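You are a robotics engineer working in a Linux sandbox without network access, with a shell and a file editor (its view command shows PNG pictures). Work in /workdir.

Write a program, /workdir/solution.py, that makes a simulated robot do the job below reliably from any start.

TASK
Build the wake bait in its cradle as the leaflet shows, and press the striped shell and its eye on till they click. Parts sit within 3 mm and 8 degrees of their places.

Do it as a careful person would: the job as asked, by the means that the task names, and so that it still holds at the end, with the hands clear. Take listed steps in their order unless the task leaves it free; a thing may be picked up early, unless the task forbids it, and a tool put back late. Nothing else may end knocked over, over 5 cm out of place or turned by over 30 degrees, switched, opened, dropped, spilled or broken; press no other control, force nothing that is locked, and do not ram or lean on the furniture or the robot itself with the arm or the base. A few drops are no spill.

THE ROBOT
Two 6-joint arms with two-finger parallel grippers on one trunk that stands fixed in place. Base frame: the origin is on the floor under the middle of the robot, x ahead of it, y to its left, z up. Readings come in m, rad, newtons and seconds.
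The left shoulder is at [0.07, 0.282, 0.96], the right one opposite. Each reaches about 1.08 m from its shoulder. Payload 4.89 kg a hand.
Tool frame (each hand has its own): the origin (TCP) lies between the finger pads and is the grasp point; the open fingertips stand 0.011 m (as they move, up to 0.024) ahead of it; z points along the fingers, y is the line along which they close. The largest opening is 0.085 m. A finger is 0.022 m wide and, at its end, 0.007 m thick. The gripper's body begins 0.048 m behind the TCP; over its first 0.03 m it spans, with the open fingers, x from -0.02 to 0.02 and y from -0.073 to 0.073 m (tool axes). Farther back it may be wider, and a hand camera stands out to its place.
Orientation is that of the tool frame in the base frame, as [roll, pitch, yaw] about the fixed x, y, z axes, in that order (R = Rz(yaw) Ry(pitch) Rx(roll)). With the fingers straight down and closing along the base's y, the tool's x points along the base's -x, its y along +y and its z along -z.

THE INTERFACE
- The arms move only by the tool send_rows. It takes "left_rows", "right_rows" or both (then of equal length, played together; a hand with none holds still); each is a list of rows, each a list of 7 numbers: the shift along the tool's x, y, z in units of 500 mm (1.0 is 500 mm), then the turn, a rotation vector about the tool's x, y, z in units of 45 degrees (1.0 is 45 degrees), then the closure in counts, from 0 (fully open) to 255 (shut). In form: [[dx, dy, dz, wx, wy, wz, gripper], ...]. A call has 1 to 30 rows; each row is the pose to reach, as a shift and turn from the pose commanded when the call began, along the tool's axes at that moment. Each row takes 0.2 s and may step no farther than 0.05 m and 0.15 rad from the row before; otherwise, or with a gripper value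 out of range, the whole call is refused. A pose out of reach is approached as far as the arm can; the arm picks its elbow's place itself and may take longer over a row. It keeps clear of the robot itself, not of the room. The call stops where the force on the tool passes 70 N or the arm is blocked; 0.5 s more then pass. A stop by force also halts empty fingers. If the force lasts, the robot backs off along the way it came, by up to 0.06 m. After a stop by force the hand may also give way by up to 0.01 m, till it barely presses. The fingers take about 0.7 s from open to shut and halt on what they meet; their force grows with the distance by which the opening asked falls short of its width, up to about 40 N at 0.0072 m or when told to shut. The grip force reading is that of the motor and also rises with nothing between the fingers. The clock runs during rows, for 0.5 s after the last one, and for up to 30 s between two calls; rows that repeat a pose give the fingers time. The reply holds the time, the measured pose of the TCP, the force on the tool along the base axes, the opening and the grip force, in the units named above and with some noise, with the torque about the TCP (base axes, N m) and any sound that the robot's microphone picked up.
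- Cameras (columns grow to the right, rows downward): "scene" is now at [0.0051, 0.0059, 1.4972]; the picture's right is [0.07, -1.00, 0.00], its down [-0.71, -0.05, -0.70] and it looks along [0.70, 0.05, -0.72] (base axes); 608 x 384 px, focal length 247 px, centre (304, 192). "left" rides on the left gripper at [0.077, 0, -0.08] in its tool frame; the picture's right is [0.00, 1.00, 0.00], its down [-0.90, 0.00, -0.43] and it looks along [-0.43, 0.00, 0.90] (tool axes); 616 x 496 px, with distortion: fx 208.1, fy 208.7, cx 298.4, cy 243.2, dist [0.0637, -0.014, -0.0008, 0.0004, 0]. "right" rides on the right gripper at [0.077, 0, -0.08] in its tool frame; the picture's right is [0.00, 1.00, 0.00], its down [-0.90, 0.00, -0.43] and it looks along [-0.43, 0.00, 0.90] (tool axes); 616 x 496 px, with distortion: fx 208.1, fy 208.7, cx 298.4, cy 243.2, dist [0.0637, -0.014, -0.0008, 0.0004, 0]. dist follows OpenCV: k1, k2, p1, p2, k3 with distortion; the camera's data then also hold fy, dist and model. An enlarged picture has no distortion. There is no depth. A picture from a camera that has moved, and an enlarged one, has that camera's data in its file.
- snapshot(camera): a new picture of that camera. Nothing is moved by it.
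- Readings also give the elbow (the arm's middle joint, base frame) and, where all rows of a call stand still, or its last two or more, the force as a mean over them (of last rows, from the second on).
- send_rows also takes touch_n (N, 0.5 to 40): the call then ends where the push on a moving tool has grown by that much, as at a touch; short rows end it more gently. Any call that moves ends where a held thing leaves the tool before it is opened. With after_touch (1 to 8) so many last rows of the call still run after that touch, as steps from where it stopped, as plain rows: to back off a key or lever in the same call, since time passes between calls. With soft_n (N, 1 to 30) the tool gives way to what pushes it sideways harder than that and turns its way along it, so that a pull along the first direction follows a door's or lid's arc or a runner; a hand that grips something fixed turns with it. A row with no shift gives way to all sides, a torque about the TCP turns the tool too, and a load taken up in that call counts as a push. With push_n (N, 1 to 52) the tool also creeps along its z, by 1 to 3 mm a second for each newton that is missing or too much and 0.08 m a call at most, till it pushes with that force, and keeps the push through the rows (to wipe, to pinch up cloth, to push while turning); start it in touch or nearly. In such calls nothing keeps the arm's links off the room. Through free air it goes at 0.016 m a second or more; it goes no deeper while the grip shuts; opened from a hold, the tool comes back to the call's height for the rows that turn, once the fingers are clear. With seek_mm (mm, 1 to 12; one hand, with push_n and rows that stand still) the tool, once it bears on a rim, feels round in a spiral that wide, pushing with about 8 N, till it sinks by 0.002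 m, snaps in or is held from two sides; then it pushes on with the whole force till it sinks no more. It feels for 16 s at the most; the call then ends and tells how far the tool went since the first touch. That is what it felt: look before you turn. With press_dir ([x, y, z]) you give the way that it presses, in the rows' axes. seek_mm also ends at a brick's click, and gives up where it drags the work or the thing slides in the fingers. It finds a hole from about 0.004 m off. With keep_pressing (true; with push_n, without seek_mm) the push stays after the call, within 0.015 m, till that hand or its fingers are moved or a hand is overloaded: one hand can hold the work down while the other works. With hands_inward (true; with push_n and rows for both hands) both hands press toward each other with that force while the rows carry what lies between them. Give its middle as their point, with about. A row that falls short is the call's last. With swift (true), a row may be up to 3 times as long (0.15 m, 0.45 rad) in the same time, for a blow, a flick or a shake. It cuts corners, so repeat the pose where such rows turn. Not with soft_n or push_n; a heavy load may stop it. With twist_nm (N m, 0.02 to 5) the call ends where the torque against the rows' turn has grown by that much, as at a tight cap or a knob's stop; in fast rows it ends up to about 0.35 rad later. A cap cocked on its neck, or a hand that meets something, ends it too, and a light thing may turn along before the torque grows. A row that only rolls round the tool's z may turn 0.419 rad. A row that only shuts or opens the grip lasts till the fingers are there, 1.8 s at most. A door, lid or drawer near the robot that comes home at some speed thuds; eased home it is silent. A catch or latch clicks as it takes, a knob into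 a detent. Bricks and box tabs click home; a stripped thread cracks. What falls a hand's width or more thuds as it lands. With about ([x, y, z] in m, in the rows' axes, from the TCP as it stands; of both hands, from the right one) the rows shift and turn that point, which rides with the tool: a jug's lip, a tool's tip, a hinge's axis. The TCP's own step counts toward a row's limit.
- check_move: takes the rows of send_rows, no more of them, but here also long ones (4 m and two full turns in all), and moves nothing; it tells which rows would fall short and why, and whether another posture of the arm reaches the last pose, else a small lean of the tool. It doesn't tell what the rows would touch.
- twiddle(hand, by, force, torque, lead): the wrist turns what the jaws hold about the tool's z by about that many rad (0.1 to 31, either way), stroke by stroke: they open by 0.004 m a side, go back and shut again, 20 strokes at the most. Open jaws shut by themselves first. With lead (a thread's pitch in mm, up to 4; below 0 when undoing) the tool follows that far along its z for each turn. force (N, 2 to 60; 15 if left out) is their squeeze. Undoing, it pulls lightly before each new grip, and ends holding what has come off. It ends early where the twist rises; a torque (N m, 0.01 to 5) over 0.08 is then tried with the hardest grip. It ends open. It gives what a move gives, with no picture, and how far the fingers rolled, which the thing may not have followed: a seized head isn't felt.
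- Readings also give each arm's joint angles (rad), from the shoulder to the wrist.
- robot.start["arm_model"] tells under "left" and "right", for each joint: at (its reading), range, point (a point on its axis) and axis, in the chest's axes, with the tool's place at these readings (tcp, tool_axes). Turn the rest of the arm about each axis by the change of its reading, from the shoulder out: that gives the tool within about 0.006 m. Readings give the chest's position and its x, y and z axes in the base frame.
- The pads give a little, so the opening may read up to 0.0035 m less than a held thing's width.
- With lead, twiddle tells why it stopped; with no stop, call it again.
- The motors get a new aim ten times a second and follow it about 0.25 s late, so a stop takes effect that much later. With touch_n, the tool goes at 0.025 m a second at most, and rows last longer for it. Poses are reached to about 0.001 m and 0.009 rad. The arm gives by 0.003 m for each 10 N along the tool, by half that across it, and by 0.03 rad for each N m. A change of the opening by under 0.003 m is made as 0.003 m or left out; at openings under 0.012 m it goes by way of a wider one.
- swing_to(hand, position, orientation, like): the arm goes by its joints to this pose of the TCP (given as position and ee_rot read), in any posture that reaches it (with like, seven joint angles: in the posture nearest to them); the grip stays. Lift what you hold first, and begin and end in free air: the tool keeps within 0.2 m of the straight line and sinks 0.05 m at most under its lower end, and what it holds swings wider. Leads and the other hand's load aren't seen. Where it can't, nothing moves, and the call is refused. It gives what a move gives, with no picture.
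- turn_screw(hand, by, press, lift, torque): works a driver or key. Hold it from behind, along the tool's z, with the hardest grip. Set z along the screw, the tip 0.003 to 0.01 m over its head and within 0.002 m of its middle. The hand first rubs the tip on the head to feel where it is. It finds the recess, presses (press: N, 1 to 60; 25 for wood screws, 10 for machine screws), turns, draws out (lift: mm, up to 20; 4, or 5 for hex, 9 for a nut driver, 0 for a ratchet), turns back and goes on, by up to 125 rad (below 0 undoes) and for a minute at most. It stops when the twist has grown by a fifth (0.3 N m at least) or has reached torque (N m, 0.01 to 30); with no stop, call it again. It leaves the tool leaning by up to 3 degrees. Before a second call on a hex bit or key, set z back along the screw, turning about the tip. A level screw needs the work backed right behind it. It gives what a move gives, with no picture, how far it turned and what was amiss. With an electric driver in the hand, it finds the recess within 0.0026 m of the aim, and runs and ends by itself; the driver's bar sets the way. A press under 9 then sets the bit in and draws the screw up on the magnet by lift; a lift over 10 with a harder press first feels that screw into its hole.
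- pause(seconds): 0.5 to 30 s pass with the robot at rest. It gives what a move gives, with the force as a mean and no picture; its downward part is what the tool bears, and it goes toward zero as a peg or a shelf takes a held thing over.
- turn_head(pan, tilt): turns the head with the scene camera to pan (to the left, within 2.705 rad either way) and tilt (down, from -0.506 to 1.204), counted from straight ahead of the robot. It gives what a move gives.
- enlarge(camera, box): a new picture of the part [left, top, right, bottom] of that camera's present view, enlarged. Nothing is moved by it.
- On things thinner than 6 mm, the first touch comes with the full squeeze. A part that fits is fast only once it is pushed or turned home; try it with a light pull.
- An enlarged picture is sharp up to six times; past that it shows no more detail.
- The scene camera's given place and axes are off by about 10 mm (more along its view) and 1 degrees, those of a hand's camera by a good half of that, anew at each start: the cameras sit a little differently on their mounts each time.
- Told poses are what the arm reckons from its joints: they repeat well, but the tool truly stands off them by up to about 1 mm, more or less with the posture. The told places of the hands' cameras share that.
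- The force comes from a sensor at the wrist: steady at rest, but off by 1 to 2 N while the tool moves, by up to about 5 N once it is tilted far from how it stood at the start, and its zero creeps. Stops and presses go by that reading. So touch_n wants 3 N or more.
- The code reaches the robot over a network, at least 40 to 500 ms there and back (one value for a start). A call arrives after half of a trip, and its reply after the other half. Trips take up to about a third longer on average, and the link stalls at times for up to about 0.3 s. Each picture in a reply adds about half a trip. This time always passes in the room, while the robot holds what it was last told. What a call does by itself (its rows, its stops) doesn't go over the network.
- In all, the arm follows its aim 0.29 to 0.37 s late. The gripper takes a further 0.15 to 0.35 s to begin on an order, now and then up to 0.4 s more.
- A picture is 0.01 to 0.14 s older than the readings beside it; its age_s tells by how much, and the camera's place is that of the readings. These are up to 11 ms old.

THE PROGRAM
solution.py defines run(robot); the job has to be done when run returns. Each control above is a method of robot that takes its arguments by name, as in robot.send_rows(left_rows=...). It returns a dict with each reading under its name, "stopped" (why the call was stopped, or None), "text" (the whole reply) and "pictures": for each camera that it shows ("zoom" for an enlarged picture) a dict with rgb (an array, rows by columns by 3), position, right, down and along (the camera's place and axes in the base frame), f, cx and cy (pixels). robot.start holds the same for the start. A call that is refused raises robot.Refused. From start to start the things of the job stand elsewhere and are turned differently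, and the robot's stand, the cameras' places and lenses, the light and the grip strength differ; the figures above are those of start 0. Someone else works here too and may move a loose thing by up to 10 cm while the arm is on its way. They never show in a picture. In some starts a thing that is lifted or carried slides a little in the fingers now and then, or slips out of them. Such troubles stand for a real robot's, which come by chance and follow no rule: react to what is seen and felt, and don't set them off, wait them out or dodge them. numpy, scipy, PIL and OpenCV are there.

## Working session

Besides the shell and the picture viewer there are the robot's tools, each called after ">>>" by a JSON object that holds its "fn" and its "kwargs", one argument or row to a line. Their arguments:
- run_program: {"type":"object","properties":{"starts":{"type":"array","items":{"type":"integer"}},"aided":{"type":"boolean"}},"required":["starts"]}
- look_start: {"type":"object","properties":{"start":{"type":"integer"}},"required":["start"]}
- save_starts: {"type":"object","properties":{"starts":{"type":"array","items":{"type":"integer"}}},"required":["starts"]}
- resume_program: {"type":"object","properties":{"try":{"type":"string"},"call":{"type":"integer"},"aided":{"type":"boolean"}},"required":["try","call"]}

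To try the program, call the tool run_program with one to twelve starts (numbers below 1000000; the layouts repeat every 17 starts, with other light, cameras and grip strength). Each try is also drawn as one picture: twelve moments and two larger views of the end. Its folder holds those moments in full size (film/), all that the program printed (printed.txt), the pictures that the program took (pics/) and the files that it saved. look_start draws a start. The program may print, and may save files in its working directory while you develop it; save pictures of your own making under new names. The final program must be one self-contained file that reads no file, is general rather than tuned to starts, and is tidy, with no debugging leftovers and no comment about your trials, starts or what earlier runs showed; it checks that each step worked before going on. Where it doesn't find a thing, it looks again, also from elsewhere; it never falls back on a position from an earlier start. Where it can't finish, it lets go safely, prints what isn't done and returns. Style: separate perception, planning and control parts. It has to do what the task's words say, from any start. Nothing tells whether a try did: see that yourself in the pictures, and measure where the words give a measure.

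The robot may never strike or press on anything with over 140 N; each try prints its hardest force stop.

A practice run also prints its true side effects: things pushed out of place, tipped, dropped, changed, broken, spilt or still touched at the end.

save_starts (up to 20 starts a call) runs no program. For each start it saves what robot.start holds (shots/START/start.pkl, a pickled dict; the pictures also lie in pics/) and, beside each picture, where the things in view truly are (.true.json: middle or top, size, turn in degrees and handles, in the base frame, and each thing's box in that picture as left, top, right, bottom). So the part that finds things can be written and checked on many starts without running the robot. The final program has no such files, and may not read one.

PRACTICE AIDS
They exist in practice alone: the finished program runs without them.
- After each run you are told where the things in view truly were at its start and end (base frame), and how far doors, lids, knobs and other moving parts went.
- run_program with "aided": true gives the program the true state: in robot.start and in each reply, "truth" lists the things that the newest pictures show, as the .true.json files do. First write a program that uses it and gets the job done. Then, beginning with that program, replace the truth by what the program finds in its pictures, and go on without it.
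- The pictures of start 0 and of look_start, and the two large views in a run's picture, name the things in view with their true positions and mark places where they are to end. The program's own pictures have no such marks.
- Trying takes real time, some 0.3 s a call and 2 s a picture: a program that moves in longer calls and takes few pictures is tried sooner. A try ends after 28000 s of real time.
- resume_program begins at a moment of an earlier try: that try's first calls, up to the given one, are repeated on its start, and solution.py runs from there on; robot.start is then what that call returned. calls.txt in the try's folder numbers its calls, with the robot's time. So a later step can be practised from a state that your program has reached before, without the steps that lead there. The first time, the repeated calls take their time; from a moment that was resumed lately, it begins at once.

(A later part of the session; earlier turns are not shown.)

```bash
cd /workdir; wc -l src/*.py dev/*.py; cat src/10_head.py src/15_solid.py src/20_hand.py src/25_kit.py
```

```text
  134 src/10_head.py
   62 src/15_solid.py
   46 src/20_hand.py
   66 src/25_kit.py
  129 src/30_view.py
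  134 src/34_fit.py
   37 src/36_bench.py
   18 src/40_world.py
  157 src/50_kin.py
   78 src/70_arm.py
  119 src/80_crew.py
   31 dev/base0.py
   80 dev/base1.py
    4 dev/build.py
   31 dev/c1.py
   14 dev/e1.py
   28 dev/e2.py
   19 dev/e3.py
   44 dev/meas.py
    7 dev/mont.py
   32 dev/off.py
    5 dev/replay.py
   14 dev/show.py
   12 dev/truths.py
   33 dev/wrap.py
   96 dev/x0.py
   23 dev/x1.py
   23 dev/x10.py
   31 dev/x11.py
   30 dev/x12.py
   18 dev/x2.py
    6 dev/x3.py
   15 dev/x4.py
   24 dev/x5.py
   12 dev/x6.py
   18 dev/x7.py
   13 dev/x8.py
   16 dev/x9.py
   25 dev/y1.py
 1684 total
"""Build the wake bait in its cradle, in the order of the leaflet.

The file has five parts: geometry and the kit's measures, perception, planning, control, and the job.
Lengths are in metres; a pose is a 4x4 matrix in the base frame unless its name says otherwise.
"""
import functools
import itertools
from dataclasses import dataclass

import cv2
import numpy as np
from scipy import ndimage
from scipy.optimize import least_squares
from scipy.spatial import ConvexHull, cKDTree
from scipy.spatial.transform import Rotation

# ======================================================================================
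# Geometry
# ======================================================================================

MM = 1e-3
X, Y, Z = np.eye(3)


class Trouble(Exception):
    """A step did not work."""


def unit(v):
    v = np.asarray(v, float)
    return v / np.maximum(np.linalg.norm(v, axis=-1, keepdims=True), 1e-12)


def pose(p=(0, 0, 0), rot=np.eye(3)):
    p, rot = np.asarray(p, float), np.asarray(rot, float)
    out = np.zeros(np.broadcast_shapes(p.shape[:-1], rot.shape[:-2]) + (4, 4))
    out[..., :3, :3], out[..., :3, 3], out[..., 3, 3] = rot, p, 1
    return out


def shift(x=0.0, y=0.0, z=0.0):
    return pose([x, y, z])


def turn(axis, angle=1.0):
    vec = np.asarray(angle, float)[..., None] * np.asarray(axis, float)
    return pose(rot=Rotation.from_rotvec(vec.reshape(-1, 3)).as_matrix().reshape(vec.shape + (3,)))


def inv(t):
    return np.linalg.inv(t)


def place(t):
    return t[..., :3, 3]


def apply(t, points):
    return np.asarray(points) @ np.swapaxes(t[..., :3, :3], -1, -2) + (place(t) if t.ndim == 2 else place(t)[..., None, :])


def rotvec(t):
    return Rotation.from_matrix(t[..., :3, :3]).as_rotvec()


def heading(t):
    return np.arctan2(t[..., 1, 0], t[..., 0, 0])


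def level(t):
    """The pose with its tilt taken out."""
    return pose(place(t), turn(Z, heading(t))[:3, :3])


def distance(a, b):
    return np.linalg.norm(place(a) - place(b), axis=-1)


def angle_between(a, b):
    return np.arccos(np.clip((unit(a) * unit(b)).sum(-1), -1, 1))


def swing(a, b):
    """The least turn that takes direction a to direction b."""
    return turn(unit(np.cross(a, b)), angle_between(a, b))


def nudged(t, step):
    """The pose shifted by step[:3] and turned about its own origin by step[3:], along the outer axes."""
    return pose(place(t) + step[:3], (turn(step[3:]) @ t)[:3, :3])


def wrap(angle):
    return (angle + np.pi) % (2 * np.pi) - np.pi


def circle(radius, centre=(0, 0, 0), n=40):
    a = np.arange(n) * 2 * np.pi / n
    return np.c_[radius * np.cos(a), radius * np.sin(a), 0 * a] + centre


def tilts(rings):
    """No turn, then rings of turns about level axes, each ring given as (angle, count)."""
    return turn(np.vstack([0 * X, *(circle(angle, n=count) for angle, count in rings)]))


def spins(count):
    return turn(Z, np.arange(count) * 2 * np.pi / count)


def pairs(first, second):
    """Every product of a pose from the first stack and one from the second."""
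    return (first[:, None] @ second[None]).reshape(-1, 4, 4)


def lathe(profile, n=40):
    return np.vstack([circle(r * MM, (0, 0, z * MM), n) for r, z in profile])


def corners(xs, ys, zs):
    return np.array(list(itertools.product(xs, ys, zs)), float)


def trace(loop, step):
    """Evenly spaced points along a closed polygon, with their directions."""
    sides = np.roll(loop, -1, 0) - loop
    ends = np.cumsum(np.linalg.norm(sides, axis=1))
    count = max(8, int(ends[-1] / step))
    s = (np.arange(count) + 0.5) * ends[-1] / count
    i = np.searchsorted(ends, s)
    along = unit(sides[i])
    return loop[i] + sides[i] - along * (ends[i] - s)[:, None], along


class Solid:
    """A convex body, given by its corner points."""

    def __init__(self, points):
        hull = ConvexHull(points)
        self.points = points[hull.vertices]
        self.planes = np.unique(hull.equations.round(6), axis=0)
        self.middle = self.points.mean(0)

    def silhouette(self, viewpoint):
        """The corner points on its outline, anticlockwise as seen from the viewpoint."""
        back = unit(viewpoint - self.middle)
        u = unit(np.cross(back, np.eye(3)[np.argmin(abs(back))]))
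        rays = viewpoint - self.points
        flat = np.c_[rays @ u, rays @ np.cross(back, u)] / (rays @ back)[:, None]
        return self.points[cv2.convexHull(flat.astype(np.float32) * 1000, returnPoints=False)[:, 0]]

    def hides(self, points, viewpoint, margin=0.0):
        """Which points have this body, grown by the margin, between them and the viewpoint."""
        normals = self.planes[:, :3]
        start = points @ normals.T + self.planes[:, 3] - margin
        rate = (viewpoint - points) @ normals.T
        crossing = -start / np.where(abs(rate) < 1e-12, 1e-12, rate)
        enter = np.where(rate < 0, crossing, 0).max(1).clip(0)
        leave = np.where(rate >= 0, crossing, 1).min(1)
        return enter < leave


def box(xs, ys, zs):
    """A block from its bounds in millimetres."""
    return Solid(corners(xs, ys, zs) * MM)


class Grid:
    """Square cells over the bench. An image on it has x along its columns and y along its rows."""

    def __init__(self, centre, half, cell):
        self.corner, self.cell = np.asarray(centre[:2]) - half, cell
        self.size = tuple(int(n) + 1 for n in np.broadcast_to(2 * np.asarray(half) / cell, 2).round())

    def cells(self, points):
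        return (points[..., :2] - self.corner) / self.cell

    def index(self, points):
        cells = self.cells(points).round().astype(int).clip(0, np.array(self.size) - 1)
        return cells[..., 1], cells[..., 0]

    def point(self, column, row, height):
        return np.r_[self.corner + self.cell * np.array([column, row]), height]

    def disc(self, radius):
        n = np.arange(-int(radius / self.cell + 0.01), int(radius / self.cell + 0.01) + 1)
        return (np.hypot(n, n[:, None]) <= radius / self.cell + 0.3).astype(np.uint8)

    def footprint(self, points, margin=0.0):
        """The cells under the convex hull of some points."""
        mask = np.zeros(self.size[::-1], np.uint8)
        hull = cv2.convexHull(self.cells(points).astype(np.float32))
        cv2.fillConvexPoly(mask, (hull * 16).round().astype(np.int32), 1, shift=4)
        return cv2.dilate(mask, self.disc(margin)) > 0


# ======================================================================================
# Measures of the hand
# ======================================================================================

FULL_OPENING = 85 * MM
DOWN = pose(rot=np.diag([-1.0, 1.0, -1.0]))
WRIST_BULGE = np.vstack([circle(0.06, n=12), circle(0.042, -0.042 * Z, 8), -0.06 * Z])


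def tool_turn(yaw, lean=0.0):
    """Fingers down with the camera toward the robot, then leant (above 0 lifts the camera) and yawed."""
    return turn(Z, yaw) @ turn(Y, lean) @ DOWN


def tip_reach(opening):
    """How far the fingertips stand ahead of the tool's origin."""
    return np.sqrt(0.057 ** 2 - (opening / 2 - 0.006) ** 2) - 0.0327


def hand_blocks(opening, swept_to=None):
    """Bounds in millimetres of the blocks that enclose the hand; the pads may sweep to a smaller opening."""
    gap, tip = opening / 2 / MM, tip_reach(opening) / MM
    inner = gap if swept_to is None else swept_to / 2 / MM
    far = max(tip, tip_reach(2 * inner * MM) / MM)
    blocks = [((-20, 20), (-62, 62), (-100, -46)), ((-56, 38), (-38, 38), (-125, -82)),
              ((-40, 40), (-40, 40), (-190, -125)), ((60, 100), (-20, 20), (-120, -80))]
    for s in (1, -1):
        blocks += [((-11, 11), (s * inner, s * (gap + 7.5)), (tip - 38, far)),
                   ((-7, 7), (s * (gap + 7), s * (gap + 13.5)), (tip - 38, tip - 6)),
                   ((-15, 15), (s * gap, s * (gap + 31)), (tip - 56, tip - 39)),
                   ((-20, 20), (s * gap, s * min(73, gap + 48)), (-80, tip - 56))]
    return blocks


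@functools.lru_cache(maxsize=None)
def hand_points(opening_mm):
    """Points all over the hand, and the berth that each needs because of their spacing."""
    points, berths = [], []
    for bounds in hand_blocks(opening_mm * MM):
        spacing, berth = (4, 0) if bounds[2][1] > -10 else (13, 5)
        lattice = corners(*(np.linspace(low, high, int(np.ceil(abs(high - low) / spacing)) + 1) for low, high in bounds))
        points.append(lattice[np.any([np.isin(lattice[:, i], bounds[i]) for i in range(3)], 0)])
        berths += [berth] * len(points[-1])
    return np.vstack(points) * MM, np.array(berths) * MM


# ======================================================================================
# Measures of the kit
# ======================================================================================

@dataclass(eq=False)
class Shape:
    """What a camera can see of a thing: convex bodies, flat rims (loop, normal), and thin bright lines."""
    name: str
    tint: str
    solids: list
    rims: tuple = ()
    lines: tuple = ()
    outlined: int = 1      # how many of the solids show their silhouette


def prism(profile, half_thickness):
    return Solid(np.array([(x, y, z) for y, z in profile for x in (-half_thickness, half_thickness)]) * MM)


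def plug(radius):
    """Body and end faces of a chamfered cylinder 18 mm long."""
    body = Solid(lathe([(radius - 1, -9), (radius, -8), (radius, 8), (radius - 1, 9)]))
    return body, [(circle((radius - 1) * MM, s * 9 * MM * Z), s * Z) for s in (1, -1)]


def dome(side):
    """A shell's outer body, above (1) or below (-1) its flat face."""
    a = np.linspace(0, np.pi, 17)
    across, up = np.sign(np.cos(a)) * abs(np.cos(a)) ** 0.6, np.sin(a).clip(0) ** 0.6
    return Solid(np.vstack([np.c_[0 * a + x, w * across, side * h * up] for x, w, h in STATIONS]))


# A shell's frame lies in its flat face, x toward the tail, y toward the back. Stations: x, half width, height.
STATIONS = MM * np.array([(-95, 6, 5), (-91, 12, 9), (-82, 18, 12.5), (-65, 23, 15.5), (-40, 26, 17.3),
                          (-10, 26.5, 17.5), (20, 25, 16.8), (50, 21, 15), (75, 16.5, 12.5), (95, 12, 10)])
OUTLINE = np.vstack([STATIONS * [1, -1, 0], STATIONS[::-1] * [1, 1, 0]])
SHELL_DEPTH = STATIONS[:, 2].max()
HANGER_SEATS = [shift(x * MM, y * MM) @ turn(Z, np.radians(wire))
                for x, y, wire in ((-78, 0, 180), (-46, -8.5, -90), (52, -4, -90), (78, 0, 0))]
SLUG_SEATS = [shift(x * MM, -8.5 * MM) for x in (-22, 2, 26)]
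BALL_SEATS = [shift(x * MM, 10.5 * MM) for x in (-34, -10, 14)]
LIP_SEAT = shift(-63 * MM, -31 * MM)
POCKETS = [circle(r * MM, place(seat)) for seats, r in ((HANGER_SEATS, 5.27), (SLUG_SEATS, 5.77), (BALL_SEATS, 7.56))
           for seat in seats]
PEGS = MM * np.array([(-87.5, 21.7, 0), (-87.5, -21.7, 0), (68, 23.2, 0), (68, -23.2, 0), (101, 0, 0)])
SOCKET = np.array([-64, 7, 15.5]) * MM
PLATE_HEIGHT, BOARD_HEIGHT = 16 * MM, 8.5 * MM
USUAL_HEIGHT = 0.76                                     # of a bench: a first guess for the head's camera
FIXTURE_HEIGHT, CLUTTER_HEIGHT = 15 * MM, 140 * MM      # allowed for the wooden stands, and for all else

POCKETED = Shape("pocketed shell", "white", [dome(-1)], [(loop, Z) for loop in (OUTLINE, *POCKETS)], outlined=0)
STRIPED = Shape("striped shell", "paint", [dome(1)], [(circle(r * MM, SOCKET), Z) for r in (2.8, 6.9)])
CRADLE = Shape("cradle", "blue", [box((-120, 120), (-60, 60), (-16, 0))]
               + [Solid(lathe([(5, 0), (5, 13), (3, 15)], 16) + peg) for peg in PEGS], lines=(OUTLINE,), outlined=0)
SLUG = Shape("slug", "grey", [plug(5.5)[0]], plug(5.5)[1])
BARREL = Shape("hanger", "brass", [plug(5)[0]], plug(5)[1])
WIRE = (np.array([(5.5, 0, 0), (19.5, 0, 0)]) * MM, circle(4.1 * MM, 24 * MM * X))
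HANGER = Shape("hanger", "brass", BARREL.solids, BARREL.rims, WIRE)
BALL = Shape("ball", "grey", [Solid(lathe([(7 * np.sin(a), 7 * np.cos(a)) for a in np.linspace(0.1, np.pi - 0.1, 19)], 32))])
EYE = Shape("eye", "red", [Solid(lathe([(7, -2.5), (7, 3), (6, 5), (3.7, 6.5)])), Solid(lathe([(2.4, -6.5), (2.4, -2.5)], 20))],
            [(circle(3.7 * MM, 6.5 * MM * Z), Z), (circle(2.4 * MM, -6.5 * MM * Z), -Z)], outlined=2)
LIP = Shape("lip", "lime", [prism([(y, s * z) for y, z in side for s in (1, -1)], 1.5)
                            for side in (((-24, 11.5), (-19, 17.5), (-9, 17.5), (6, 8)), ((6, 7.5), (22.7, 7.5), (24, 6.2)))],
            outlined=2)
```

```bash
cd /workdir; cat src/30_view.py src/34_fit.py src/36_bench.py src/40_world.py
```

```text
# ======================================================================================
# Perception: pictures
# ======================================================================================

def camera_pose(picture):
    axes = np.transpose([picture["right"], picture["down"], picture["along"]])
    return pose(picture["position"], Rotation.from_matrix(axes).as_matrix())


def ramp(value, zero, one):
    return np.clip((value - zero) / (one - zero), 0, 1)


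def blur(image, sigma):
    return cv2.GaussianBlur(image, (0, 0), sigma)


def sample(image, pixels):
    """Image values between the pixels."""
    flat = np.ascontiguousarray(pixels.reshape(-1, pixels.shape[-2], 2), np.float32)
    values = cv2.remap(image, flat, None, cv2.INTER_LINEAR, borderMode=cv2.BORDER_REPLICATE)
    return values.reshape(pixels.shape[:-1] + image.shape[2:])


# Membership in a colour class, from red over green (a), green over blue (b) and brightness.
# All three are logarithmic and counted from the colour of the kit's board.
TINTS = {
    "blue": lambda a, b, light: ramp(a + b, -0.18, -0.3) * ramp(b, -0.06, -0.14),
    "board": lambda a, b, light: ramp(b, 0.13, 0.07) * ramp(light, 0.55, 0.35) * ramp(a - b, -0.3, -0.2) * ramp(a, 0.2, 0.1),
    "red": lambda a, b, light: ramp(a - 0.5 * b, 0.3, 0.55) * ramp(b, 0.8, 0.5),
    "brass": lambda a, b, light: ramp(b - 1.2 * a, 0.22, 0.42) * ramp(a, 0.06, 0.16) * ramp(a, 0.58, 0.43),
    "wood": lambda a, b, light: ramp(a, 0.14, 0.22) * ramp(a, 0.7, 0.5) * ramp(b, 0.18, 0.28) * ramp(b - 1.2 * a, 0.42, 0.22),
    "lime": lambda a, b, light: ramp(b - 1.5 * a, 0.1, 0.25) * ramp(a, -0.2, -0.1) * ramp(a, 0.2, 0.12) * ramp(b, 0.8, 0.6),
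    "paint": lambda a, b, light: ramp(b, 0.45, 0.7),
    "white": lambda a, b, light: ramp(light, 0.3, 0.55) * ramp(np.hypot(a - 0.07, b - 0.12), 0.22, 0.14),
    "grey": lambda a, b, light: ramp(np.hypot(a - 0.05, b - 0.07), 0.33, 0.2),
}


class View:
    """A picture without distortion, with the pose of its camera and the images derived from it."""

    def __init__(self, picture, lens=None, blockers=()):
        self.rgb, self.f = picture["rgb"], picture["f"]
        self.centre = np.array([picture["cx"], picture["cy"]]) - 0.5
        self.told, self.lens, self.blockers = camera_pose(picture), lens, list(blockers)
        self.tints = {}

    @property
    def camera(self):
        return self.told @ self.lens.correction if self.lens else self.told

    @property
    def origin(self):
        return place(self.camera)

    def project(self, points):
        local = (points - self.origin) @ self.camera[:3, :3]
        return self.f * local[..., :2] / np.maximum(local[..., 2:], 1e-3) + self.centre

    def pixel_size(self, point):
        return max((point - self.origin) @ self.camera[:3, 2], 0.01) / self.f

    def inside(self, pixels, border=2):
        return ((pixels >= border) & (pixels < np.array(self.rgb.shape[1::-1]) - 1 - border)).all(-1)

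    def sees(self, points):
        pixels = self.project(points)
        return self.inside(pixels) & (sample(self.open, pixels[None])[0] > 0.5)

    def open(self):
        """1 where the camera's own hand is not in the way, else not a number."""
        mask = np.ones(self.rgb.shape[:2], np.float32)
        for solid, where in self.blockers:
            cv2.fillConvexPoly(mask, cv2.convexHull(self.project(apply(where, solid.points)).astype(np.int32)), 0)
        return np.where(cv2.erode(mask, np.ones((9, 9))) > 0, mask, np.nan)

    def soft(self):
        return blur(self.rgb.astype(np.float32), 0.8)

    def colour(self):
        """Red over green, green over blue, and brightness, counted from the board's."""
        red, green, blue = cv2.split(np.log(self.soft + 10) - (self.lens.board_colour if self.lens else 0))
        return red - green, green - blue, green

    def tint(self, name):
        if name not in self.tints:
            self.tints[name] = TINTS[name](*self.colour()).astype(np.float32)
        return self.tints[name]

    def overhead(self, image, grid, height):
        """An image of this view laid onto a level grid; not a number where the view does not reach."""
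        to_camera = self.camera[:3, :3].T @ np.c_[grid.cell * X, grid.cell * Y, grid.point(0, 0, height) - self.origin]
        to_pixels = np.array([[self.f, 0, self.centre[0]], [0, self.f, self.centre[1]], [0, 0, 1]])
        return cv2.warpPerspective(image * self.open, to_pixels @ to_camera, grid.size,
                                   flags=cv2.WARP_INVERSE_MAP | cv2.INTER_LINEAR, borderValue=np.nan)


class HandCamera:
    """A hand's camera: its optics, its told mount, and the corrections found for its mount and colours."""

    def __init__(self, picture, tool):
        self.optics = {key: picture[key] for key in ("f", "fy", "cx", "cy", "dist")}
        self.size = np.array(picture["rgb"].shape[1::-1])
        self.told_mount = inv(tool) @ camera_pose(picture)
        self.correction = np.eye(4)
        self.board_colour = np.zeros(3, np.float32)

    @property
    def mount(self):
        return self.told_mount @ self.correction

    def frame(self, tool, target, span):
        """The box of the raw picture that shows the given width around a point."""
        local = apply(inv(tool @ self.mount), target)
        flat = local[:2] / local[2]
        square, optics = flat @ flat, self.optics
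        bend = 1 + optics["dist"][0] * square + optics["dist"][1] * square ** 2
        middle = flat * bend * [optics["f"], optics["fy"]] + [optics["cx"], optics["cy"]]
        half = self.size / 2 * np.clip(span * optics["f"] / local[2] / self.size[0], 1 / 6.1, 0.9)
        middle = np.clip(middle, half, self.size - half)
        return [int(round(v)) for v in (*(middle - half), *(middle + half))]

    def view(self, picture, tool, opening):
        return View(picture, self, [(box(*bounds), tool) for bounds in hand_blocks(opening) if bounds[2][1] > -80])


# ======================================================================================
# Perception: fitting shapes to edges
# ======================================================================================

@dataclass
class Marks:
    """Points on a thing's visible edges and lines in one view, with the picture's direction across each."""
    points: np.ndarray
    across: np.ndarray
    kind: np.ndarray


SILHOUETTE, RIM, LINE = range(3)


def marks(shape, at, view, step, blockers=()):
    viewpoint = apply(inv(at), view.origin)
    loops = [(solid.silhouette(viewpoint), SILHOUETTE, solid) for solid in shape.solids[:shape.outlined]]
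    loops += [(loop, RIM, None) for loop, normal in shape.rims if unit(viewpoint - loop.mean(0)) @ normal > 0.15]
    loops += [(loop, LINE, None) for loop in shape.lines]
    pieces = []
    for loop, kind, owner in loops:
        points, along = trace(loop, step)
        seen = np.ones(len(points), bool)
        for solid in shape.solids:
            if solid is not owner:
                seen &= ~solid.hides(points, viewpoint, 0.2 * MM if kind == SILHOUETTE else -0.2 * MM)
        pieces.append(np.c_[points, along, np.full(len(points), kind)][seen])
    table = np.vstack(pieces)
    points = apply(at, table[:, :3])
    pixels = view.project(points)
    along = unit(view.project(apply(at, table[:, :3] + 1e-4 * table[:, 3:6])) - pixels)
    seen = view.inside(pixels)
    for solid, where in (*view.blockers, *blockers):
        back = inv(where)
        seen &= ~solid.hides(apply(back, points), apply(back, view.origin), 0.6 * MM)
    return Marks(table[seen, :3], np.c_[-along[:, 1], along[:, 0]][seen], table[seen, 6].astype(int))


def probe(view, found, at, reach, tint=None):
    """Search across each mark for its edge or line: where that lies in the picture, and how sure it is (0 to 1)."""
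    size = view.pixel_size(place(at))
    reach = max(reach / size, 1.5)
    pitch, width = max(0.5, reach / 16), max(0.9, 0.6 * MM / size)
    offsets = np.arange(-np.ceil((reach + 3 * width) / pitch), np.ceil((reach + 3 * width) / pitch) + 1) * pitch
    pixels = view.project(apply(at, found.points))
    comb = pixels[:, None] + offsets[:, None] * found.across[:, None]
    beside = found.across[:, None, ::-1] * [1.5, -1.5]
    profile = (sample(view.soft, comb + beside) + sample(view.soft, comb - beside)) / 2
    level = 30 + ndimage.gaussian_filter1d(profile.mean(2), 3 / pitch, axis=1)
    slope = ndimage.gaussian_filter1d(profile, max(0.8 / pitch, 1), axis=1, order=1)
    response = np.linalg.norm(slope, axis=2) / min(pitch, 0.8) / level
    if tint:
        inner = sample(view.tint(tint), comb - max(2.0, 0.5 * MM / size) * found.across[:, None])
        response *= np.where((found.kind == SILHOUETTE)[:, None], 0.1 + 0.9 * inner, 1)
    ridge = -ndimage.gaussian_filter1d(profile.mean(2), width / pitch, axis=1, order=2) * width / pitch ** 2 / level
    response = np.where((found.kind == LINE)[:, None], 2 * width * ridge.clip(0), response)
    peaks = (response >= np.roll(response, 1, 1)) & (response >= np.roll(response, -1, 1)) & (abs(offsets) <= reach)
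    best = (np.sqrt(response) * peaks * np.exp(-0.5 * (offsets / reach) ** 2)).argmax(1).clip(1, len(offsets) - 2)
    rows = np.arange(len(best))
    before, peak, after = (response[rows, best + i] for i in (-1, 0, 1))
    offset = offsets[best] + pitch * np.clip(0.5 * (before - after) / np.minimum(before - 2 * peak + after, -1e-9), -1, 1)
    sure = ramp(peak, 0.012, 0.05) * peaks[rows, best]
    return pixels + offset[:, None] * found.across, sure


@dataclass
class Fit:
    """A fitted pose, with the share of its marks that the pictures bear out."""
    pose: np.ndarray
    support: float


def fit(shape, at, views, reaches, slack, blockers=(), frame=np.eye(4)):
    """Fit a shape's pose to the edges in some views.

    The search narrows through the reaches (mm). Slack tells how far the guess may be off,
    along (mm) and about (degrees) the axes of the frame.
    """
    guess, axes = at, np.kron(np.eye(2), frame[:3, :3].T)
    stiffness = axes.T @ np.diag(1 / np.r_[np.array(slack[:3]) * MM, np.radians(slack[3:])] ** 2) @ axes
    step = float(np.clip(np.ptp(shape.solids[0].points) / 70, 0.7 * MM, 1.6 * MM))
    support = 0.0
    for reach in np.array(reaches) * MM:
        clues = []
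        for view in views:
            found = marks(shape, at, view, step, blockers)
            if len(found.points) >= 10:
                clues.append((view, found, *probe(view, found, at, reach, shape.tint if reach > 2.5 * MM else None)))
        if not clues:
            return Fit(at, 0.0)
        for narrowing in (1, 0.7, 0.5, 0.3):
            matrix = stiffness.copy()
            pull = stiffness @ np.r_[place(guess) - place(at), rotvec(guess @ inv(at))]
            votes = []
            for view, found, edges, sure in clues:
                points, size = apply(at, found.points), view.pixel_size(place(at))
                miss = ((edges - view.project(points)) * found.across).sum(1) * size
                rate = np.stack([((view.project(points + 1e-5 * axis) - view.project(points)) * found.across).sum(1)
                                 for axis in (X, Y, Z)], 1) * size / 1e-5
                rate = np.c_[rate, np.cross(points - place(at), rate)]
                scale = max(reach * narrowing / 2, 0.6 * size, 0.08 * MM)
                weight = sure / (1 + (miss / scale) ** 2) ** 2 / (3 * scale) ** 2
                matrix += rate.T @ (rate * weight[:, None])
                pull += rate.T @ (miss * weight)
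                votes.append(sure * (abs(miss) < max(1.2 * size, 0.3 * MM)))
            at = nudged(at, np.linalg.solve(matrix, pull))
        support = float(np.concatenate(votes).mean())
    return Fit(at, support)


def calibrate(views, poses, felt_height):
    """Correct the hand cameras' mounts so that all views agree on the cradle, whose plate was felt at a height.

    Each view comes with the cradle's pose as fitted to it alone. Returns the cradle's pose and the scatter left.
    """
    lenses, clues = list(dict.fromkeys(view.lens for view in views)), []
    for view, at in zip(views, poses):
        found = marks(CRADLE, at, view, 2 * MM)
        edges, sure = probe(view, found, at, 0.8 * MM)
        clues.append((view, found.points[sure > 0.5], found.across[sure > 0.5], edges[sure > 0.5]))

    def misses(change):
        at = nudged(poses[0], change[:6])
        for lens, step in zip(lenses, change[6:].reshape(-1, 6)):
            lens.correction = nudged(np.eye(4), step)
        out = [((view.project(apply(at, points)) - edges) * across).sum(1) * view.pixel_size(place(at)) / MM
               for view, points, across, edges in clues]
        return np.concatenate(out + [change[6:] * 10, np.tile([*(100 * at[2, :2]), (at[2, 3] - felt_height) / MM], 200)])

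    result = least_squares(misses, np.zeros(6 + 6 * len(lenses)), loss="soft_l1", f_scale=0.15, x_scale=1e-3)
    return nudged(poses[0], result.x[:6]), np.percentile(abs(misses(result.x)), 90) * MM


# ======================================================================================
# Perception: the bench and the large things on it
# ======================================================================================

def consensus(layers, least=1):
    """The mean of overhead images where at least so many views reach, else 0."""
    count = np.isfinite(layers).sum(0)
    return np.where(count >= least, np.nansum(layers, 0) / np.maximum(count, 1), 0).astype(np.float32)


def patches(views, tint, grid, height, bridge):
    """Pose, length and width of each patch of a colour on a level; gaps of the given width are bridged."""
    mask = consensus([view.overhead(view.tint(tint), grid, height) for view in views]) > 0.5
    mask = cv2.morphologyEx(mask.astype(np.uint8), cv2.MORPH_CLOSE, grid.disc(bridge / 2))
    found = []
    for contour in cv2.findContours(mask, cv2.RETR_EXTERNAL, cv2.CHAIN_APPROX_NONE)[0]:
        middle, sides, angle = cv2.minAreaRect(contour)
        yaw = np.radians(angle) + (np.pi / 2 if sides[1] > sides[0] else 0)
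        found.append((pose(grid.point(*middle, height)) @ turn(Z, yaw), max(sides) * grid.cell, min(sides) * grid.cell))
    return found


def long_guesses(shape, views, grid, height):
    """Poses for the cradle or a shell, either way round, on the patches that are nearest to its size."""
    size = np.ptp(shape.solids[0].points, axis=0)[:2]
    ranked = sorted(((abs(np.log((np.array(sides) + MM) / size)).sum(), i, at)
                     for i, (at, *sides) in enumerate(patches(views, shape.tint, grid, height, 10 * MM))))
    return [at @ turn(Z, flip) for error, _, at in ranked[:3] if error < 0.7 for flip in (0, np.pi)]


def board_colour(views, cradle):
    """The logarithmic colour of the board around the cradle."""
    ring = apply(cradle, trace(corners((-0.14, 0.14), (-0.08, 0.08), (-PLATE_HEIGHT,))[[0, 1, 3, 2]], 3 * MM)[0])
    colours = np.vstack([sample(view.soft, view.project(ring)[None])[0][view.sees(ring)] for view in views])
    return np.log(np.median(colours, 0) + 10)


class Bench:
    """What is known of the bench: the cradle, the board, what stands around, and where the parts are."""

    def __init__(self, cradle):
        self.cradle = cradle
        self.grid = Grid(place(cradle), (0.42, 0.62), 1 * MM)
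        self.board = None
        self.fixed = np.full(self.grid.size[::-1], self.table + CLUTTER_HEIGHT, np.float32)
        self.fixed[self.grid.footprint(apply(cradle, CRADLE.solids[0].points), 0.06)] = cradle[2, 3] + 0.02

    @property
    def table(self):
        return self.cradle[2, 3] - PLATE_HEIGHT - BOARD_HEIGHT

    def terrain(self):
        return Terrain(self.grid, self.fixed, self.table - 0.01)
```

```bash
cd /workdir; cat src/50_kin.py src/70_arm.py
```

```text
# ======================================================================================
# Planning: reach, clearance and paths
# ======================================================================================

class Kinematics:
    """Closed-form joint angles of one arm in its elbow-up posture."""

    def __init__(self, model, chest):
        moving = [0, 1, 3, 4, 5, 6]
        points, axes = np.array(model["point"])[moving] + chest, unit(np.array(model["axis"])[moving])
        tcp, ahead = np.array(model["tcp"]) + chest, np.array(model["tool_axes"][2])
        self.limits = np.array(model["range"])[moving]
        self.base = points[0]
        self.upper, self.fore = (np.linalg.norm(np.cross(points[i + 1] - points[i], axes[1])) for i in (1, 2))
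        self.link = abs((points[5] - points[4]) @ axes[4])
        self.hand = (tcp - points[4]) @ ahead
        self.offset = (tcp - self.hand * ahead - self.base) @ axes[1]
        self.mirror = np.sign(axes[0][2])

    def solve(self, tool):
        """For tool poses: the room left to the limits (m), the shoulder's pan, the hand's roll, and the wrist's joints."""
        ahead = tool[..., :3, 2]
        wrist = place(tool) - self.hand * ahead
        v = wrist - self.base
        pan = np.arctan2(v[..., 1], v[..., 0]) - np.arcsin(np.clip(self.offset / np.hypot(v[..., 0], v[..., 1]), -1, 1))
        forward = np.stack([np.cos(pan), np.sin(pan), 0 * pan], -1)
        side = np.cross(Z, forward)
        link = unit(np.cross(ahead, side))
        inner = wrist - self.link * link
        out, up = ((inner - self.base) * forward).sum(-1), (inner - self.base)[..., 2]
        span = np.hypot(out, up)
        roll = np.arctan2(-(tool[..., :3, 0] * np.cross(link, ahead)).sum(-1), -(tool[..., :3, 0] * link).sum(-1))
        room = np.minimum.reduce([self.upper + self.fore - span, span - 0.25,
                                  0.1 * (self.limits[5, 1] - abs(roll)),
                                  0.1 * (0.93 - abs((ahead * side).sum(-1)))])
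        outer = inner - self.offset * side
        joints = np.stack([wrist, inner, outer, outer + 0.2 * (self.base + 0.1 * Z - outer)], -2)
        return room, pan, roll, joints

    def room(self, tool):
        return self.solve(tool)[0]

    def split(self, tool):
        """A tool pose as its lean (a rotation vector) and its yaw, unwound the way the wrist has to turn."""
        lean = swing(-Z, tool[..., :3, 2])
        _, pan, roll, _ = self.solve(tool)
        near = pan + roll
        return rotvec(lean), near + wrap(heading(inv(lean) @ tool @ DOWN) - near)

    def between(self, start, goal, step, turn_step):
        """Poses on the way from start to goal, the goal included."""
        (lean0, yaw0), (lean1, yaw1) = self.split(start), self.split(goal)
        travel = place(goal) - place(start)
        angle = np.linalg.norm(lean1 - lean0) + abs(yaw1 - yaw0)
        count = max(1, int(np.ceil(max(np.linalg.norm(travel) / step, angle / turn_step))))
        s = np.arange(1, count + 1) / count
        rot = turn(lean0 + s[:, None] * (lean1 - lean0)) @ tool_turn(yaw0 + s * (yaw1 - yaw0))
        return pose(place(start) + s[:, None] * travel, rot[:, :3, :3])


class Terrain:
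    """Heights of what stands on the bench, for asking how near a point comes to anything above a floor level."""

    RADII = np.array([0, 1, 2, 3, 4, 6, 8, 11, 15, 20, 26]) * MM

    def __init__(self, grid, heights, floor):
        self.grid, self.floor = grid, floor
        levels = [np.where(heights > floor + 1.5 * MM, heights, 0).astype(np.float32)]
        for radius, last in zip(self.RADII[1:], self.RADII):
            source, growth = (levels[0], radius) if radius < 5 * MM else (levels[-1], radius - last)
            levels.append(cv2.dilate(source, grid.disc(growth)))
        self.levels = np.stack(levels, -1)
        self.sideways = np.r_[0, self.RADII[:-1] + grid.cell / 2]

    def gap(self, points):
        rows, columns = self.grid.index(points)
        gaps = np.full(rows.shape, self.RADII[-1])
        near = points[..., 2] < self.levels[rows, columns, -1] + self.RADII[-1]
        above = points[near][:, 2:] - self.levels[rows[near], columns[near]]
        gaps[near] = np.hypot(self.sideways, above.clip(0)).min(1)
        return gaps

    def clearance(self, kin, tools, opening):
        """How near the hand and wrist come to anything, for each tool pose."""
        points, berths = hand_points(round(opening / MM))
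        wrist = (kin.solve(tools)[3][:, :, None] + WRIST_BULGE).reshape(len(tools), -1, 3)
        return np.minimum((self.gap(apply(tools, points)) - berths).min(1), self.gap(wrist).min(1) - 10 * MM)


def cheapest(costs, size=60):
    """The indices of the finite costs from the least upward, in batches."""
    order = np.argsort(costs)[:np.isfinite(costs).sum()]
    return [order[i:i + size] for i in range(0, len(order), size)]


def arm_cloud(kin, tool, opening):
    """A search tree of points over a hand and its wrist."""
    wrist = (kin.solve(tool)[3][:, None] + np.vstack([WRIST_BULGE, -WRIST_BULGE])).reshape(-1, 3)
    return cKDTree(np.vstack([apply(tool, hand_points(round(opening / MM))[0]), wrist]))


def plan_path(kin, start, goal, opening, terrain, other, load=np.zeros((1, 3))):
    """Tool poses that lead from start to goal clear of the terrain and of the other arm's points.

    The load is given as points in the tool's frame.
    """
    def gaps(tools):
        near = np.vstack([hand_points(round(opening / MM))[0][::7], load])
        apart = other.query(apply(tools, near), distance_upper_bound=0.03)[0].min(1)
        return np.minimum.reduce([terrain.clearance(kin, tools, opening), terrain.gap(apply(tools, load)).min(1), apart])

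    def raised(tool, height, retreat):
        return nudged(tool, np.r_[unit((kin.base - place(tool)) * [1, 1, 0]) * retreat + max(height - tool[2, 3], 0) * Z, 0 * X])

    start_gap, goal_gap = gaps(np.array([start, goal]))
    low, high = sorted((start[2, 3], goal[2, 3]))
    heights = [0, *(low + np.array([0.02, 0.045, 0.08, 0.12, 0.17])), high, high + 0.05]
    for retreat, height in itertools.product((0, 0.06, 0.15, 0.25), sorted(heights)):
        stops = [start, raised(start, height, 0), raised(start, height, retreat),
                 raised(goal, height, retreat), raised(goal, height, 0), goal]
        if retreat > 0.1:
            stops[1], stops[4] = raised(start, start[2, 3] + 0.02, 0), raised(goal, goal[2, 3] + 0.02, 0)
        legs = [(a, b) for a, b in zip(stops, stops[1:]) if not np.allclose(a, b)] or [(start, goal)]
        fine = np.vstack([kin.between(a, b, 0.008, 0.06) for a, b in legs])
        if kin.room(fine).min() < min(1 * MM, kin.room(start) - MM):
            continue
        needed = np.minimum.reduce([np.full(len(fine), 12 * MM), start_gap - MM + 0.15 * distance(fine, start),
                                    goal_gap - MM + 0.15 * distance(fine, goal)])
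        if (gaps(fine) >= needed).all():
            return np.vstack([[*kin.between(a, b, 0.035, 0.12), b] for a, b in legs])
    raise Trouble("there is no free way for the hand")


def plan_view(kin, mount, yaw, target, direction, reach, terrain, bearing=0.12):
    """A tool pose of about this yaw whose camera sees a target from about the given direction and distance.

    Bearing is the angle from the tool's z toward the fingers at which the target should appear.
    Returns the pose and its cost, which is infinite if there is none.
    """
    rays = tilts(((0.15, 6), (0.3, 8), (0.5, 10), (0.75, 12)))[:, :3, :3] @ unit(direction)
    open_to_sight = terrain.gap(target + rays[:, None] * np.linspace(0.05, reach, 30)[:, None]).min(1) > 0
    rays = rays[(rays[:, 2] > 0.45) & (open_to_sight | ~open_to_sight.any())]
    turns = pairs(tilts(((0.2, 6), (0.4, 10), (0.6, 12))), spins(24) @ DOWN)[:, :3, :3]
    rays, turns = np.repeat(rays, len(turns), 0), np.tile(turns, (len(rays), 1, 1))
    tools = pose(target + reach * rays - turns @ place(mount), turns)
    local = -np.einsum("nji,nj->ni", turns, rays)
    off = np.hypot(1.5 * (np.arctan2(-local[:, 0], local[:, 2]) - bearing), np.arctan2(local[:, 1], local[:, 2]))
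    room, pan, roll, _ = kin.solve(tools)
    cost = (4 * angle_between(rays, direction) + 3 * off ** 2 + 0.5 * angle_between(turns[:, :, 2], -Z)
            + 0.15 * abs(pan + roll - yaw) + 0.3 * ramp(room, 0.03, 0.005))
    for batch in cheapest(np.where((room > 5 * MM) & (off < 0.45), cost, np.inf)):
        free = batch[terrain.clearance(kin, tools[batch], FULL_OPENING) > 14 * MM]
        if len(free):
            return tools[free[0]], cost[free[0]]
    return None, np.inf


# ======================================================================================
# Control: one arm
# ======================================================================================

class Arm:
    """One arm with its gripper and camera."""

    def __init__(self, robot, side):
        self.robot, self.side = robot, side
        model, chest = robot.start["arm_model"][side], np.array(robot.start["chest position"])
        self.kin = Kinematics(model, chest)
        self.camera = HandCamera(robot.start["pictures"][side], pose(model["tcp"] + chest, np.transpose(model["tool_axes"])))
        self.home = pose([0.42, np.sign(self.kin.base[1]) * 0.45, 1.08]) @ DOWN
        self.closure = 0
        self.drift = np.eye(4)      # from the tool's pose as read to its pose as the last picture tells it
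        self.read(robot.start)

    @property
    def tool(self):
        return self.reading @ self.drift

    def read(self, reply):
        def get(name):
            return reply[f"{self.side}_{name}"]

        self.reading = pose(get("position"), Rotation.from_euler("xyz", get("ee_rot")).as_matrix())
        self.opening = get("gripper_width")
        self.force = np.array(reply.get(f"{self.side}_mean force", get("ft_force")))
        self.heard = str(reply.get("heard", ""))

    def play(self, poses, **options):
        """Send tool poses as rows; returns whether the call ended at a touch."""
        steps = self.drift @ inv(self.tool) @ np.asarray(poses) @ inv(self.drift)
        rows = np.c_[place(steps) / 0.5, rotvec(steps) / (np.pi / 4), np.full(len(steps), self.closure)]
        reply = self.robot.send_rows(**{f"{self.side}_rows": rows.tolist()}, **options)
        self.read(reply)
        stopped = reply["stopped"]
        if stopped and "as was asked" not in stopped:
            raise Trouble(f"the {self.side} hand was {stopped}")
        return bool(stopped)

    def follow(self, poses):
        """Follow a path through free air and come to rest at its end."""
        for part in np.array_split([*poses, poses[-1]], len(poses) // 24 + 1):
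            self.play(part)
            if distance(self.tool, part[-1]) > 8 * MM:
                raise Trouble(f"the {self.side} hand fell short of its way")

    def glide(self, goal, step=0.02):
        """Go straight to a pose. Out of a push the hand lags behind its aim, so it may take more than one call."""
        for _ in range(4):
            self.play([*self.kin.between(self.tool, goal, step, 0.1)[:28], goal])
            if distance(self.tool, goal) < 1.8 * MM:
                return
        raise Trouble(f"the {self.side} hand does not reach its aim")

    def rise(self, height, step=0.012):
        self.glide(shift(z=height) @ self.tool, step)

    def feel(self, goal, step, newtons=4):
        """Go straight toward a pose until the tool touches something; returns whether it did."""
        poses = [*self.kin.between(self.tool, goal, step, 0.05), goal]
        return any(self.play(part, touch_n=newtons) for part in np.array_split(poses, len(poses) // 31 + 1))

    def jaws(self, opening):
        closure = int(np.clip(round(255 * (1 - opening / FULL_OPENING)), 0, 255))
        if closure != self.closure:
            self.closure = closure
            self.play([self.tool] * 2)

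    def look(self, target, span):
        """A picture of the given width around a point."""
        frame = self.camera.frame(self.tool, target, span)
        picture = self.robot.enlarge(camera=self.side, box=frame)["pictures"]["zoom"]
        self.drift = inv(self.reading) @ camera_pose(picture) @ inv(self.camera.told_mount)
        return self.camera.view(picture, self.tool, self.opening)
```

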